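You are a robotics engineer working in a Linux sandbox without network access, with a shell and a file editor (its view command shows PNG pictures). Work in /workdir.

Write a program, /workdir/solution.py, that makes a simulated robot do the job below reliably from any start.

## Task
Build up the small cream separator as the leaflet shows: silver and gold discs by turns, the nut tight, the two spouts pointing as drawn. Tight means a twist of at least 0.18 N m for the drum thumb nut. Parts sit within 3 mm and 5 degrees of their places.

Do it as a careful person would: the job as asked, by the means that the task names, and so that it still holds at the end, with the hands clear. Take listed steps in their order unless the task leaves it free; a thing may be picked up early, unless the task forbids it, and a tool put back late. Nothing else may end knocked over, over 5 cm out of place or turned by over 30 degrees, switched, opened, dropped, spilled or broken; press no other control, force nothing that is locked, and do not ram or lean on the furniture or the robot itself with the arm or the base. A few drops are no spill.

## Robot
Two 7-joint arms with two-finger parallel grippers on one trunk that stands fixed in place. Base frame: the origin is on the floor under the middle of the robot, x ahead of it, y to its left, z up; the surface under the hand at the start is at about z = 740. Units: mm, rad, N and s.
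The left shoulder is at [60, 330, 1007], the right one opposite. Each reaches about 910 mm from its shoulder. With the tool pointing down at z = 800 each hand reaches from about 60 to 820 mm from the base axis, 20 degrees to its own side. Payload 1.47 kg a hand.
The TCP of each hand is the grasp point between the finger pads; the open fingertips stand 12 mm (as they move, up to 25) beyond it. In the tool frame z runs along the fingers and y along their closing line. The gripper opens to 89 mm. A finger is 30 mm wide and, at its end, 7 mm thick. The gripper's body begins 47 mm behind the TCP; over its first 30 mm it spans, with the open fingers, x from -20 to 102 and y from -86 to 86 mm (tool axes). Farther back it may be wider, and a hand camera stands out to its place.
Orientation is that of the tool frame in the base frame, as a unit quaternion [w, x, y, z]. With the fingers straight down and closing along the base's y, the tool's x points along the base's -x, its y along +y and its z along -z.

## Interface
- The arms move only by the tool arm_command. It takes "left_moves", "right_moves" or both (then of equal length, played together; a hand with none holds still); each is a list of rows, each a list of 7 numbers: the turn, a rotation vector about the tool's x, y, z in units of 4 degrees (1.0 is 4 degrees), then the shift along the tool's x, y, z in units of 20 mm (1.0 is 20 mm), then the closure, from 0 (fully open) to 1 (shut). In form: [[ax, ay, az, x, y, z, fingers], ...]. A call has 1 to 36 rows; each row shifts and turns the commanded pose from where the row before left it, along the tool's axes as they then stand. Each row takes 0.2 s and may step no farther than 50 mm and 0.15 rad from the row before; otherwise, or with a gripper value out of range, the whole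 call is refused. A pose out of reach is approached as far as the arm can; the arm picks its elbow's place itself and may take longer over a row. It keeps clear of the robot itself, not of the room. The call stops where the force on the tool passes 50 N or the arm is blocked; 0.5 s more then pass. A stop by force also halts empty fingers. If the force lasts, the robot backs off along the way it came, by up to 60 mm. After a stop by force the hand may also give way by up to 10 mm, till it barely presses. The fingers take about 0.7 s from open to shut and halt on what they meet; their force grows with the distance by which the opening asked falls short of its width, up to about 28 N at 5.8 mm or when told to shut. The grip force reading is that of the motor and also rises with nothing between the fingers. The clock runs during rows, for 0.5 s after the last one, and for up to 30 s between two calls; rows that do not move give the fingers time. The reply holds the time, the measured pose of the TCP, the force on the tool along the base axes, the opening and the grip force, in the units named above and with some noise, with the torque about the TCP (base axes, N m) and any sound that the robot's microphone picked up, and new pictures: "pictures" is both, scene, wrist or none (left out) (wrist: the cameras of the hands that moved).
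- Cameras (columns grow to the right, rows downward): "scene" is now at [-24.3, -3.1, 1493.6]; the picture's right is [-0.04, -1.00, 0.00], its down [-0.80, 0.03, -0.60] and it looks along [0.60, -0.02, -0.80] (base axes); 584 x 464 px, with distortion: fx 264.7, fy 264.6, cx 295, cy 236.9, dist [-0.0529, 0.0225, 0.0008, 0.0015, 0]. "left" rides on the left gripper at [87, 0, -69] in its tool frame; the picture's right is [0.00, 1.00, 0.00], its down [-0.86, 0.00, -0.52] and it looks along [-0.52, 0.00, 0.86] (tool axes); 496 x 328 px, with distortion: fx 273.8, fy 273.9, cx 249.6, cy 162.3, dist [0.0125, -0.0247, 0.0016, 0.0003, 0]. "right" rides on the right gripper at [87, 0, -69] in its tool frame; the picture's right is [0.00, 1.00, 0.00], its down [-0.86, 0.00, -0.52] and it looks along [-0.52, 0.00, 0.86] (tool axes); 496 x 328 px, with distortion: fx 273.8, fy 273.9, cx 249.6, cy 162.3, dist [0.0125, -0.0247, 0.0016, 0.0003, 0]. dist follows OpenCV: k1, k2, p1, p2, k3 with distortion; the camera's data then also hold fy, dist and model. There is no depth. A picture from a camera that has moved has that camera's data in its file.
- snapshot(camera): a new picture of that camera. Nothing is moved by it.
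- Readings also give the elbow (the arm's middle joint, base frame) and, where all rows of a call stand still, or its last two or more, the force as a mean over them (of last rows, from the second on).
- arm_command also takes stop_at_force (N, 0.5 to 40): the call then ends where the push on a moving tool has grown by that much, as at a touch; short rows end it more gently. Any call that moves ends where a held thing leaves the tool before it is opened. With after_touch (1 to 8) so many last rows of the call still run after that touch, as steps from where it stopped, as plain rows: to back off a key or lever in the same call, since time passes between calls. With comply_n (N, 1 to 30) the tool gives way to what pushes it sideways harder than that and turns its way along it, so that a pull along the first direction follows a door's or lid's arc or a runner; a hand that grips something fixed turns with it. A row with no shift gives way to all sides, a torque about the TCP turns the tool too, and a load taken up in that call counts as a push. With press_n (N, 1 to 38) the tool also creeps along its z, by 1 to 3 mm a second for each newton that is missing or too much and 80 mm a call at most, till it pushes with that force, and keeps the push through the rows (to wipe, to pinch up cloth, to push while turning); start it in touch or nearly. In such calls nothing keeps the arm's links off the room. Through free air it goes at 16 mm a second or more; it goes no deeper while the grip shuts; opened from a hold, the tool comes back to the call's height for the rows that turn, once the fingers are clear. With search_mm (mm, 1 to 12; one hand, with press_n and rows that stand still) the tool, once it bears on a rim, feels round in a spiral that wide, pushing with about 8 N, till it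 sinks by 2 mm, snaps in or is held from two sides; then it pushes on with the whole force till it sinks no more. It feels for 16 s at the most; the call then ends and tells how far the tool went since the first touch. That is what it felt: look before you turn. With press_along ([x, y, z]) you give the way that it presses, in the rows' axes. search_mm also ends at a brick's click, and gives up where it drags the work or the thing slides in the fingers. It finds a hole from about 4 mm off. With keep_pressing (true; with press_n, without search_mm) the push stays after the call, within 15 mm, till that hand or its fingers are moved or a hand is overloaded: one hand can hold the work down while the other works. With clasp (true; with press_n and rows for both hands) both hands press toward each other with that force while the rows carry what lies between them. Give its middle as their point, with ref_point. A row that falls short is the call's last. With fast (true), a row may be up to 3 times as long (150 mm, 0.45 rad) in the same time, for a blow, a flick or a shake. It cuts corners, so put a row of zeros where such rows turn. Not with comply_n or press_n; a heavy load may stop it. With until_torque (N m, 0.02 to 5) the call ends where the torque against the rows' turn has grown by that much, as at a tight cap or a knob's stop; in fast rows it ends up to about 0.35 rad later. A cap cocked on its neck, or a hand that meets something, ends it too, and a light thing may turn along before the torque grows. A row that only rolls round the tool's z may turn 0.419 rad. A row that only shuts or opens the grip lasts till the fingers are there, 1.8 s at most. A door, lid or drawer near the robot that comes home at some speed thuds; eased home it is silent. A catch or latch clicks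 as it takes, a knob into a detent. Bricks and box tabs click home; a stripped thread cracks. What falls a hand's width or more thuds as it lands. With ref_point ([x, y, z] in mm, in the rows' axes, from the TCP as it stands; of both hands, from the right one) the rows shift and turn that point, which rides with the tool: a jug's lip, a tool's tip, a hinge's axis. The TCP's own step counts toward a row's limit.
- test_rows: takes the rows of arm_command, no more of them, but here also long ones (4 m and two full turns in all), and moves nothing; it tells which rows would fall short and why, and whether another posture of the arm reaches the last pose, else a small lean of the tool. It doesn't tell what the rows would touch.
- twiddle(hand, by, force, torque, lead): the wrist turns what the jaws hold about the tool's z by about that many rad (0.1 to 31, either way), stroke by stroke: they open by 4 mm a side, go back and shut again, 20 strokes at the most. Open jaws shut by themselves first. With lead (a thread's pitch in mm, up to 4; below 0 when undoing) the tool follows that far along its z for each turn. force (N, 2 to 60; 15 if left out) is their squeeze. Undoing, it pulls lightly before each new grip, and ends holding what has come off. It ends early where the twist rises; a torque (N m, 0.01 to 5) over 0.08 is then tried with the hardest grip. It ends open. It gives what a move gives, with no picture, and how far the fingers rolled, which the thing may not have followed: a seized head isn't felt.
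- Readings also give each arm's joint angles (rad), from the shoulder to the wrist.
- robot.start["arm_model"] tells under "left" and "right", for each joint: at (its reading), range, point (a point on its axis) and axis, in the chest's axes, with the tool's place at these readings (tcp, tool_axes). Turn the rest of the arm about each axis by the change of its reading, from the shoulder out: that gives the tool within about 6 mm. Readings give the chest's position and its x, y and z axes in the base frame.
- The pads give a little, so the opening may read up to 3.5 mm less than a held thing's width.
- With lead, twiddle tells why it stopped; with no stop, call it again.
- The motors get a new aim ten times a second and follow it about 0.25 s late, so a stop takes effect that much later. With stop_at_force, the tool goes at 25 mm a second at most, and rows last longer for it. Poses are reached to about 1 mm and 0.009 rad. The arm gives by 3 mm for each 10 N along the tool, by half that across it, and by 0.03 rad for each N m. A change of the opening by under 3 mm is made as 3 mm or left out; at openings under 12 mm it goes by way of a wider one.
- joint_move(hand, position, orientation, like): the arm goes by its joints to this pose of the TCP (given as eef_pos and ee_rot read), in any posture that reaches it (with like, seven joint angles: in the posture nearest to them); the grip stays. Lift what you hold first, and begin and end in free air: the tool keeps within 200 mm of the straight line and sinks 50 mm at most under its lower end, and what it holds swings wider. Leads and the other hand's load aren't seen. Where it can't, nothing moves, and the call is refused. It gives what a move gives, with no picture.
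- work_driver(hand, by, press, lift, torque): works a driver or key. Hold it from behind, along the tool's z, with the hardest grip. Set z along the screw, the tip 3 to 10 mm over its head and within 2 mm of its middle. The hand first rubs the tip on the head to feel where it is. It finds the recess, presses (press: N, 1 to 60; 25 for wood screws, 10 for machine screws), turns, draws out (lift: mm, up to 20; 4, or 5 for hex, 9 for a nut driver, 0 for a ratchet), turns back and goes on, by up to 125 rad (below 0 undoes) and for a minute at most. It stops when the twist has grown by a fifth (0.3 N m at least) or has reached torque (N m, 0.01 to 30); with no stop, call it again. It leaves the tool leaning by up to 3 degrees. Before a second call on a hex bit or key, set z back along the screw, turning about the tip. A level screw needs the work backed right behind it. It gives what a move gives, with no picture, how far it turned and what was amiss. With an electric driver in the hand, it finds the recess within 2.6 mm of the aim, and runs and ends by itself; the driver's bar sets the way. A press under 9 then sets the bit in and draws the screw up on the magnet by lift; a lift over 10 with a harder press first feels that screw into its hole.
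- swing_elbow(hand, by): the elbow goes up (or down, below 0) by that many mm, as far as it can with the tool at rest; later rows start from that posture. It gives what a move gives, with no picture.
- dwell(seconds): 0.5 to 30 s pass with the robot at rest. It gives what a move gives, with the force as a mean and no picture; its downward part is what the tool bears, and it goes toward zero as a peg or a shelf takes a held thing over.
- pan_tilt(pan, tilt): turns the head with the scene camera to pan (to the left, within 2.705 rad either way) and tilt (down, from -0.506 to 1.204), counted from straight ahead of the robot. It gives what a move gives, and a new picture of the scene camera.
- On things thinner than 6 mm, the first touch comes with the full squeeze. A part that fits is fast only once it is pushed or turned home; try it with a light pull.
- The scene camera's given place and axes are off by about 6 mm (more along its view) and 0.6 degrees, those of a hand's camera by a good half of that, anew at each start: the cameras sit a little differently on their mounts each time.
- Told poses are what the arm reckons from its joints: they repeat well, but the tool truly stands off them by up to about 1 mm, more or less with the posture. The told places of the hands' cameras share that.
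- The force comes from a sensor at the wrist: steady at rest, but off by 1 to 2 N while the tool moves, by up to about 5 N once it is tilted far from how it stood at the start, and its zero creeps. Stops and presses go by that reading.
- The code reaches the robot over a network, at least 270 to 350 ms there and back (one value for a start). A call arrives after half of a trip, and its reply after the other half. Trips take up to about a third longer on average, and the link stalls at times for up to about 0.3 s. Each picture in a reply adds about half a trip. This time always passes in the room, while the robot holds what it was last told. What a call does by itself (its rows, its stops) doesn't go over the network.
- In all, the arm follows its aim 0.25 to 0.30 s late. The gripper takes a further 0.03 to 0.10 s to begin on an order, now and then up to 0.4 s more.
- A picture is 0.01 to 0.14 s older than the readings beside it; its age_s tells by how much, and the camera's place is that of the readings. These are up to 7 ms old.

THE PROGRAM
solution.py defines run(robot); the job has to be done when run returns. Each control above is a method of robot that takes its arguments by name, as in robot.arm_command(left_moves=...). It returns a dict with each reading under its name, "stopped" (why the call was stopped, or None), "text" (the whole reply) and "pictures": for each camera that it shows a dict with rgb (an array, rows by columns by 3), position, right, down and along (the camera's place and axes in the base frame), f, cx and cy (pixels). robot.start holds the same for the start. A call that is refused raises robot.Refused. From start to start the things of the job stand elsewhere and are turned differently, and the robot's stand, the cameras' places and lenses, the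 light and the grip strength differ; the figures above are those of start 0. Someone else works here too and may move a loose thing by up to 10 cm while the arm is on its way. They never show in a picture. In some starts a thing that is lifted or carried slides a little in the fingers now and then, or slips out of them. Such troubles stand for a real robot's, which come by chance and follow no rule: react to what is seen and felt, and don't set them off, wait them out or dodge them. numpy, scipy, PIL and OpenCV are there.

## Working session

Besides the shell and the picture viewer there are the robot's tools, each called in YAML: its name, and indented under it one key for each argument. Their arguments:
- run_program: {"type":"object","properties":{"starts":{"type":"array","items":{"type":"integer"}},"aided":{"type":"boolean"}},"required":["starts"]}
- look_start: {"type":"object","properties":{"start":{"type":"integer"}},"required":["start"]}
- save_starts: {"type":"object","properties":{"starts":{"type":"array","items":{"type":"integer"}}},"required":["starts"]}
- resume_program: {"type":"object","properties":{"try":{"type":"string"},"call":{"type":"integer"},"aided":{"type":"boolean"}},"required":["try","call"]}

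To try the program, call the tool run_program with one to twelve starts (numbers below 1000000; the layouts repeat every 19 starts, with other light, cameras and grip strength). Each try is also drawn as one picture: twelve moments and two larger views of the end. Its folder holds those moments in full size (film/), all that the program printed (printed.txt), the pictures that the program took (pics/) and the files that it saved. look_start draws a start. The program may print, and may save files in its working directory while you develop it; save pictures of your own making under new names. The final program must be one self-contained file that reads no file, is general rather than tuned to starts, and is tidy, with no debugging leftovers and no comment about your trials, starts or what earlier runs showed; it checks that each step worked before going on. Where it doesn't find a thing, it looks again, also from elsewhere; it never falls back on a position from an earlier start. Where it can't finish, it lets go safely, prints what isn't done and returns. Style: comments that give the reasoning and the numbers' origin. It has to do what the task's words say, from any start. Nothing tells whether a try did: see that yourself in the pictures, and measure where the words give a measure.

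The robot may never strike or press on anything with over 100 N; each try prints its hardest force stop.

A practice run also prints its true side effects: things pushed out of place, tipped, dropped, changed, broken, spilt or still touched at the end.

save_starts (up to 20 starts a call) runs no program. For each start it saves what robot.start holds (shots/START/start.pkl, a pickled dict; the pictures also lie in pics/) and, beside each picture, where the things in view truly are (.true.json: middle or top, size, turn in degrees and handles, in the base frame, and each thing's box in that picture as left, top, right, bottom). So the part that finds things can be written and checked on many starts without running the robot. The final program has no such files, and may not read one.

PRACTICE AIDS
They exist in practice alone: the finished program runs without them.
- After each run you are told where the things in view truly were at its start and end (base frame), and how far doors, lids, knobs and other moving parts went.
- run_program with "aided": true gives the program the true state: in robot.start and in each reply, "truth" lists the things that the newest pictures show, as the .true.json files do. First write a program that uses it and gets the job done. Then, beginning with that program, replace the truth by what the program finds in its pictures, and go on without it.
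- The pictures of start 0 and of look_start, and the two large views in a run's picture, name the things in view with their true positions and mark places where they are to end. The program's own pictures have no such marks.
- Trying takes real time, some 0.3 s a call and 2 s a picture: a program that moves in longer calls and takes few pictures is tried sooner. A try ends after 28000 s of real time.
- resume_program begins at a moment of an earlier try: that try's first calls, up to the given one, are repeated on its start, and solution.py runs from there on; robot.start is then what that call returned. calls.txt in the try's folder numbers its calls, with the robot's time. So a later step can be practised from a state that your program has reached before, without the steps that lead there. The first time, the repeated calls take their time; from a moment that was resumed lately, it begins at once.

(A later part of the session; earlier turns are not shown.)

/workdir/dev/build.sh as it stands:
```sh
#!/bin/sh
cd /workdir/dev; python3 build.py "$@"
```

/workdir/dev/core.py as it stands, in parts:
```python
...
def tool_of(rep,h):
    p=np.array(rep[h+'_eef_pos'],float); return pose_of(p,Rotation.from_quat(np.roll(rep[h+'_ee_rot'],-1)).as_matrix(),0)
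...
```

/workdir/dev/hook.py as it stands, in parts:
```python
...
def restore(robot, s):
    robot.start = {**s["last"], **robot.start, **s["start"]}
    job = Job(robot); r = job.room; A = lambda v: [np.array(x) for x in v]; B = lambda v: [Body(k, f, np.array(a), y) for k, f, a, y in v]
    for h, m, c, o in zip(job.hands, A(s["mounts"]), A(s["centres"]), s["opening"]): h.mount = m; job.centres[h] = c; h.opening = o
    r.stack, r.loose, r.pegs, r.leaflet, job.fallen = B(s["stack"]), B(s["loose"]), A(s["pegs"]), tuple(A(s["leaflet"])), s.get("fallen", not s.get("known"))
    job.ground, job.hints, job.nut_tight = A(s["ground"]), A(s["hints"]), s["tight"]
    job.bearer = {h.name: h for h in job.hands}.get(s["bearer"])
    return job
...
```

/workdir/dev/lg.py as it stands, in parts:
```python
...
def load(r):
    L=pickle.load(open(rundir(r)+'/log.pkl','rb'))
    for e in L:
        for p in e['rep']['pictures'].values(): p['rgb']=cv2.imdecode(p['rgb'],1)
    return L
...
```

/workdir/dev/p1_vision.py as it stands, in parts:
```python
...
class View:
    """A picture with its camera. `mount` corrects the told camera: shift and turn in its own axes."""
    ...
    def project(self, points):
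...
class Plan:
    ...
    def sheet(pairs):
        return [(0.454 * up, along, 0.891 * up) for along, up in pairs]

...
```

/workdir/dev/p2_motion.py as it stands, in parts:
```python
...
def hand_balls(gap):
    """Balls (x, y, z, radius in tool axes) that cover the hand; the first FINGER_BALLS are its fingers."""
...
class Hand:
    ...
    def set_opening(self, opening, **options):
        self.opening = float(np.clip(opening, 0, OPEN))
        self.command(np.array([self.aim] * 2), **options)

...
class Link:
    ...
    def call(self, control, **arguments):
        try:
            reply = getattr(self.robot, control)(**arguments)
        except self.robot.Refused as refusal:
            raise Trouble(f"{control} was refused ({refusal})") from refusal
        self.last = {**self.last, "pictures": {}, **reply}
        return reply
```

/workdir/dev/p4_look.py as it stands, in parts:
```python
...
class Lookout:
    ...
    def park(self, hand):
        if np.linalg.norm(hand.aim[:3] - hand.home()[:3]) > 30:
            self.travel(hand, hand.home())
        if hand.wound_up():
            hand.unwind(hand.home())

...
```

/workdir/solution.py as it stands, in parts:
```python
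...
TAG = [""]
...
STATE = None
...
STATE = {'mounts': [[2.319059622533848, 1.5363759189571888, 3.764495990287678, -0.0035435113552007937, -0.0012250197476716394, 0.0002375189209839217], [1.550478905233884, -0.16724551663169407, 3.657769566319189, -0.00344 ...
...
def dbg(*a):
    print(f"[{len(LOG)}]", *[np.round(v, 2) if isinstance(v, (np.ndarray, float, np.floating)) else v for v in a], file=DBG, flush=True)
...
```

```bash
cd /workdir/dev; cat > t2.py <<'E'
from rz2 import *
L=load(sys.argv[1])
for a in sys.argv[2].split(','):
  a,b=map(int,a.split('-'))
  for e in L[a-1:b]:
    r=e['rep']; h='right' if 'right_moves' in e['args'] else 'left'
    if h+'_eef_pos' not in r: continue
    p=tool_of(r,h)
    print(e['n'],e['tag'],h[0],p,r[h+'_finger_gap'],r[h+'_wrist_force'],r[h+'_torque'],(r['stopped'] or '')[:150])
E
python3 t2.py 22:19 6-10,22-26,34-37,61-66,73-76; python3 lg.py 22:19 34-37,57-66,73-76 0.7 4
```

```text
6 swing l [659.9  319.3  845.5  -91.26  74.78   0.04] 54.3 [-1.9, 0.2, -1.5] [-0.23, -0.05, 0.27] 
7 swing l [660.6  319.2  799.5  -91.26  74.78   0.04] 54.3 [-1.9, 0.1, -1.2] [-0.17, -0.05, 0.28] 
8 swing l [660.3  319.2  785.2  -91.26  74.78   0.04] 54.3 [-1.7, 0.0, -1.4] [-0.2, -0.05, 0.27] 
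9 release l [660.3  319.3  785.4  -91.26  74.78   0.04] 66.3 [-1.8, -0.1, -1.4] [-0.21, -0.05, 0.28] 
10 release l [660.2  319.5  825.7  -91.26  74.78   0.04] 66.3 [-1.5, 0.0, -1.7] [-0.25, -0.04, 0.21] 
22 swing l [ 559.7  -260.    846.3    -4.26   75.21   -0.48] 55.5 [0.2, -0.3, -1.0] [0.0, -0.1, 0.05] 
23 swing l [ 560.   -259.8   801.5    -4.52   75.12   -0.14] 55.5 [0.2, -0.8, -0.7] [0.01, -0.07, 0.11] 
24 swing l [ 560.   -260.4   797.9    -3.88   74.96   -0.78] 55.5 [0.2, -0.4, -1.3] [0.0, -0.15, 0.05] stopped in row 6 (left hand): the force on the tool changed by as much as was asked; the commanded pose now lies on the row's line, as far along as th
25 release l [ 560.2  -260.    799.     -3.88   74.96   -0.78] 67.5 [-0.1, -0.4, -1.0] [0.0, -0.13, 0.05] 
26 release l [ 560.   -260.3   839.2    -3.88   74.96   -0.78] 67.5 [0.2, -0.4, -0.7] [0.01, -0.08, 0.05] 
34 look l [654.2  341.6  828.6  -90.29  79.61   0.35] 73.5 [-1.7, 0.3, -1.3] [-0.22, -0.01, 0.26] 
35 down l [654.4  340.5  819.3  -90.36  80.08   0.3 ] 73.5 [-1.9, 0.3, -1.1] [-0.2, -0.03, 0.29] 
36 down l [654.7  340.2  779.5  -89.31  79.67  -0.58] 73.5 [-2.0, 0.2, 0.1] [-0.08, -0.03, 0.27] stopped in row 12 (left hand): the force on the tool changed by as much as was asked; the commanded pose now lies on the row's line, as far along as t
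37 release l [653.7  340.5  779.6  -89.31  79.67  -0.58] 85.5 [-1.6, 0.1, -1.2] [-0.21, -0.02, 0.25] 
61 swing r [ 530.5  -241.8   831.3    14.85  -40.07    0.16] 55.5 [0.0, -0.2, -0.1] [0.01, -0.02, -0.03] 
62 swing r [399.6   79.8  824.2  -54.72  79.95   0.06] 55.5 [0.4, 0.0, 0.2] [0.0, 0.06, -0.03] 
63 swing r [400.3   80.   780.1  -55.09  79.91   0.51] 55.5 [0.5, -0.1, 0.6] [0.0, 0.07, -0.03] 
64 swing r [400.5   79.9  779.8  -54.97  79.84   0.2 ] 55.5 [0.6, -1.2, 2.2] [0.09, 0.16, 0.04] stopped in row 3 (right hand): the force on the tool changed by as much as was asked; the commanded pose now lies on the row's line, as far along as t
65 release r [399.5   80.1  779.5  -54.67  79.77   0.09] 67.5 [0.4, -0.3, 0.1] [-0.03, 0.03, -0.01] 
66 release r [399.4   80.2  819.8  -56.11  80.09   1.63] 67.5 [0.4, -0.3, -0.1] [-0.06, 0.03, 0.0] 
73 look r [416.4   38.   829.1  -60.64  80.11   0.48] 73.5 [0.4, -0.6, 0.2] [0.0, 0.04, 0.01] 
74 down r [417.4   36.1  818.5  -61.08  80.07   0.85] 73.5 [0.5, -0.1, 0.0] [-0.05, 0.03, -0.04] 
75 down r [416.6   38.3  779.5  -60.18  79.67   0.2 ] 73.5 [-0.7, 0.1, 1.9] [0.12, 0.17, 0.05] stopped in row 12 (right hand): the force on the tool changed by as much as was asked; the commanded pose now lies on the row's line, as far along as 
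76 recover l [ 340.2   560.6  1070.     40.13   -0.11    0.04] 0.0 [-0.1, -0.4, 0.3] [0.06, -0.02, -0.02] 
```

View /workdir/tmp/a.png

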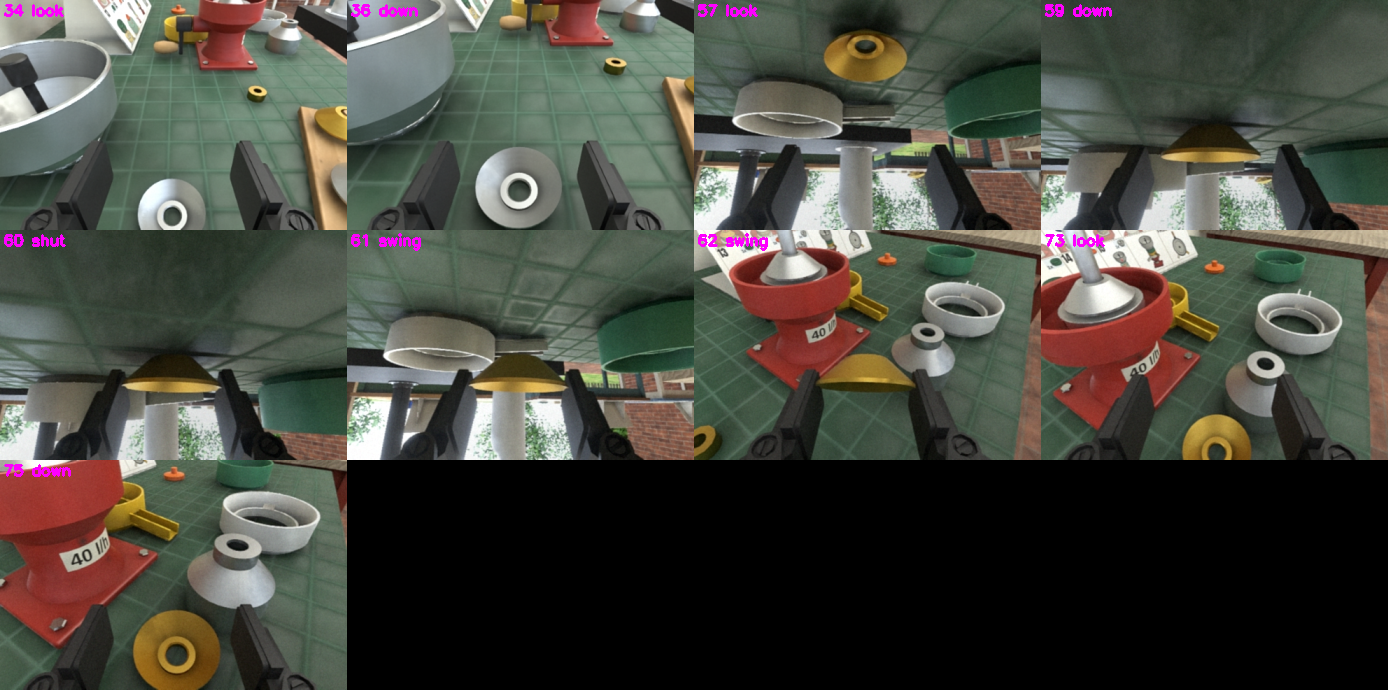

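```bash
cd /workdir; ls runs/022_start19/film; sed -n '75,78p;103,106p;115,117p' runs/022_start19/calls.txt
```

```text
00_167s.png
01_191s.png
02_219s.png
03_255s.png
04_285s.png
05_328s.png
06_365s.png
07_406s.png
08_458s.png
09_509s.png
10_565s.png
11_613s.png
75 327.9 s arm_command
76 329.1 s arm_command
77 332.4 s arm_command
78 334.1 s arm_command
103 415.6 s arm_command
104 420.4 s arm_command
105 421.9 s arm_command
106 423.3 s arm_command
115 483.4 s arm_command
116 486.7 s arm_command
117 488.7 s joint_move
```

View /workdir/runs/022_start19/film.png

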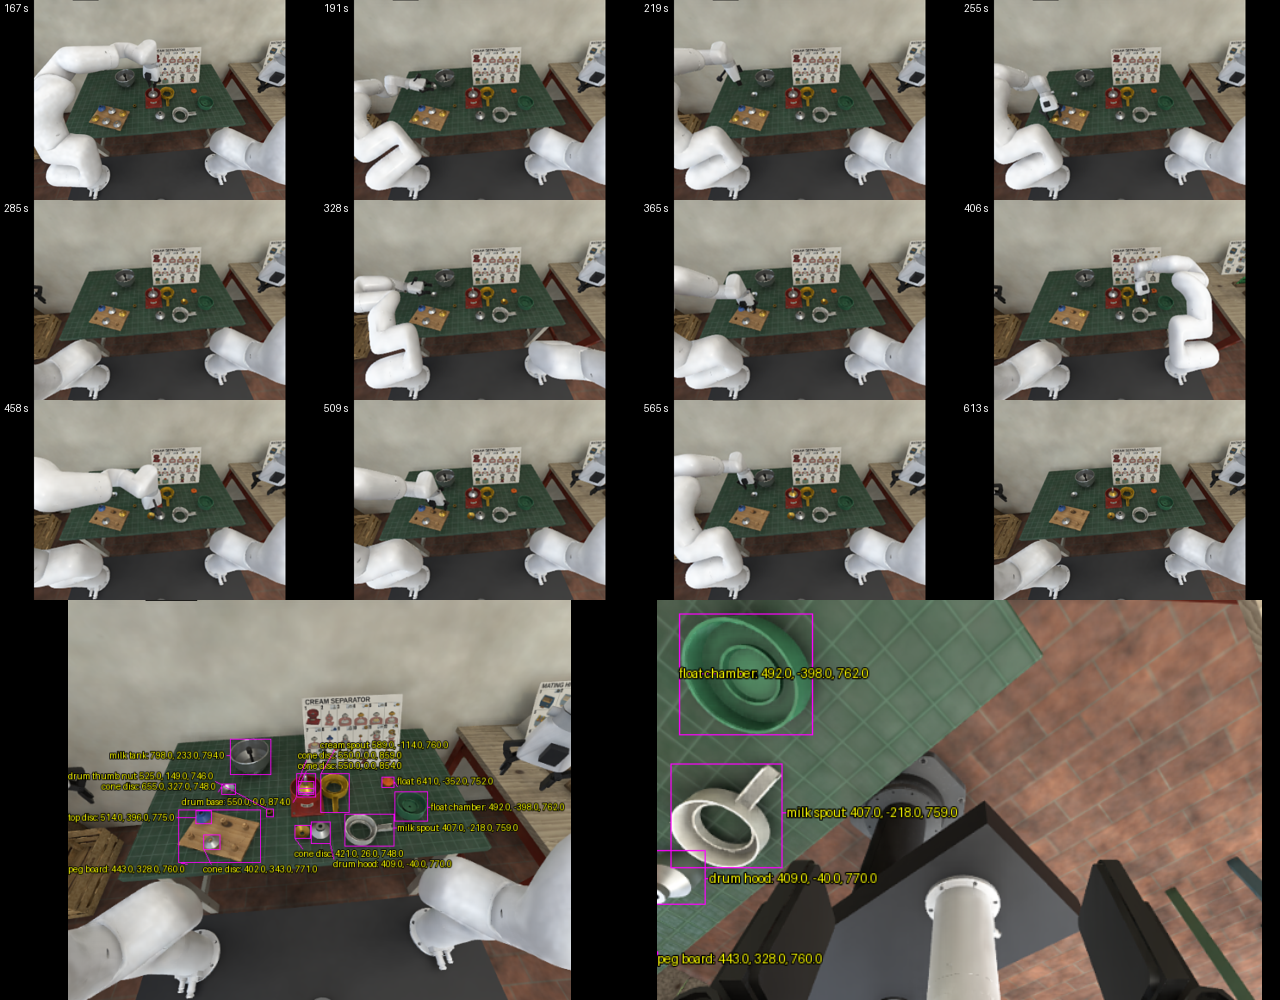

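```bash
cd /workdir/dev; cat > x2.txt <<'E'
def _dev(robot):
    job = restore(robot, STATE); hand = job.hands[0]; TAG[0] = "x"
    hand.opening = 60
    for h in job.hands: job.park(h)
    hand.set_opening(60)
    p = job.link.call("pan_tilt", pan=0.1, tilt=0.8)["pictures"]["scene"]
    eye, al = np.array(p["position"]), np.array(p["along"])
    z = np.array(p["right"])
    for y in (al, -al, np.cross(z, al)):
        axes = np.c_[np.cross(y, z), y, z]
        try:
            job.link.call("joint_move", hand="left", position=(eye + 400 * al + 110 * z).tolist(), orientation=np.roll(Rotation.from_matrix(axes).as_quat(), 1).tolist())
            job.link.call("snapshot", camera="scene")
        except Trouble as t: dbg(t)
E
./build.sh state=14:19:41 exp=x2.txt
```

```text
(no output)
```

resume_program:
  try: "runs/014_start19"
  call: 41

```text
start 19: the program ran to its end; ended at 190 s after 9 calls; force stops 0; side effects: none; picture: runs/023_start19/film.png
truly, at the start (base frame, mm): drum base middle [410.0, 112.0, 779.0], turned 74.0 degrees; cone disc middle [485.0, 314.0, 771.0], turned -110.0 degrees; cone disc middle [431.0, 426.0, 771.0], turned -110.0 degrees; cone disc middle [372.0, 261.0, 771.0], turned -110.0 degrees; cone disc middle [455.0, 231.0, 771.0], turned -110.0 degrees; cone disc middle [402.0, 343.0, 771.0], turned -110.0 degrees; top disc middle [514.0, 396.0, 775.0], turned -110.0 degrees; drum hood middle [409.0, -40.0, 770.0], turned -78.0 degrees; milk spout middle [408.0, -219.0, 759.0], turned -87.0 degrees; cream spout middle [589.0, -114.0, 760.0], turned 176.0 degrees; float chamber middle [492.0, -398.0, 762.0], turned -10.0 degrees; float middle [641.0, -352.0, 752.0], turned 78.0 degrees; milk tank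 middle [798.0, 233.0, 794.0], turned 46.0 degrees; drum thumb nut middle [525.0, 149.0, 746.0], turned -61.0 degrees; peg board middle [443.0, 328.0, 760.0], turned -110.0 degrees; separator stand crank middle [652.0, 0.0, 781.0], turned to 0.0 degrees (shut 0.0, open 360.0)
truly, at the end (base frame, mm): drum base middle [550.0, -1.0, 874.0], turned 88.0 degrees; cone disc middle [485.0, 314.0, 771.0], turned -110.0 degrees; cone disc middle [431.0, 426.0, 771.0], turned -110.0 degrees; cone disc middle [372.0, 261.0, 771.0], turned -110.0 degrees; cone disc middle [455.0, 231.0, 771.0], turned -110.0 degrees; cone disc middle [402.0, 343.0, 771.0], turned -110.0 degrees; top disc middle [514.0, 396.0, 775.0], turned -110.0 degrees; drum hood middle [409.0, -40.0, 770.0], turned -78.0 degrees; milk spout middle [408.0, -219.0, 759.0], turned -87.0 degrees; cream spout middle [589.0, -114.0, 760.0], turned 176.0 degrees; float chamber middle [492.0, -398.0, 762.0], turned -10.0 degrees; float middle [641.0, -352.0, 752.0], turned 78.0 degrees; milk tank middle [798.0, 233.0, 794.0], turned 46.0 degrees; drum thumb nut middle [525.0, 149.0, 746.0], turned -61.0 degrees
truly, parts that move: separator stand crank turns from 0 (shut) to 360 (open) degrees: 0 at the start, 0 to 0 on the way, 0 at the end
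calls 9 cpu 0.7
```

```bash
cd /workdir/dev; cat ../runs/023_start19/dbg.txt; cat > t3.py <<'E'
from rz2 import *
L=load('23:19'); last={}; ims=[]
for e in L:
    last={**last,**e['rep']}
    if e['call']=='snapshot':
        v=View(e['rep']['pictures']['scene']); P=np.array(last['left_eef_pos']); A=Rotation.from_quat(np.roll(last['left_ee_rot'],-1)).as_matrix()
        sc=4; im=cv2.resize(v.rgb.astype(np.uint8),None,fx=sc,fy=sc,interpolation=cv2.INTER_CUBIC)
        for b in hand_balls(60):
            c=P+A@b[:3]; px=(v.project(c[None])[0]+.5)*sc; r=b[3]/((c-v.eye)@v.axes[2])*v.focal[0]*sc
            cv2.circle(im,tuple(int(x) for x in px),int(r),(255,0,0),1)
        c=(v.project((P-110*A[:,2])[None])[0]*sc).astype(int); ims.append(im[c[1]-330:c[1]+330,max(c[0]-480,0):c[0]+420])
sheet(ims,'/workdir/tmp/a.png',2)
E
python3 t3.py
```

```text
(no output)
```

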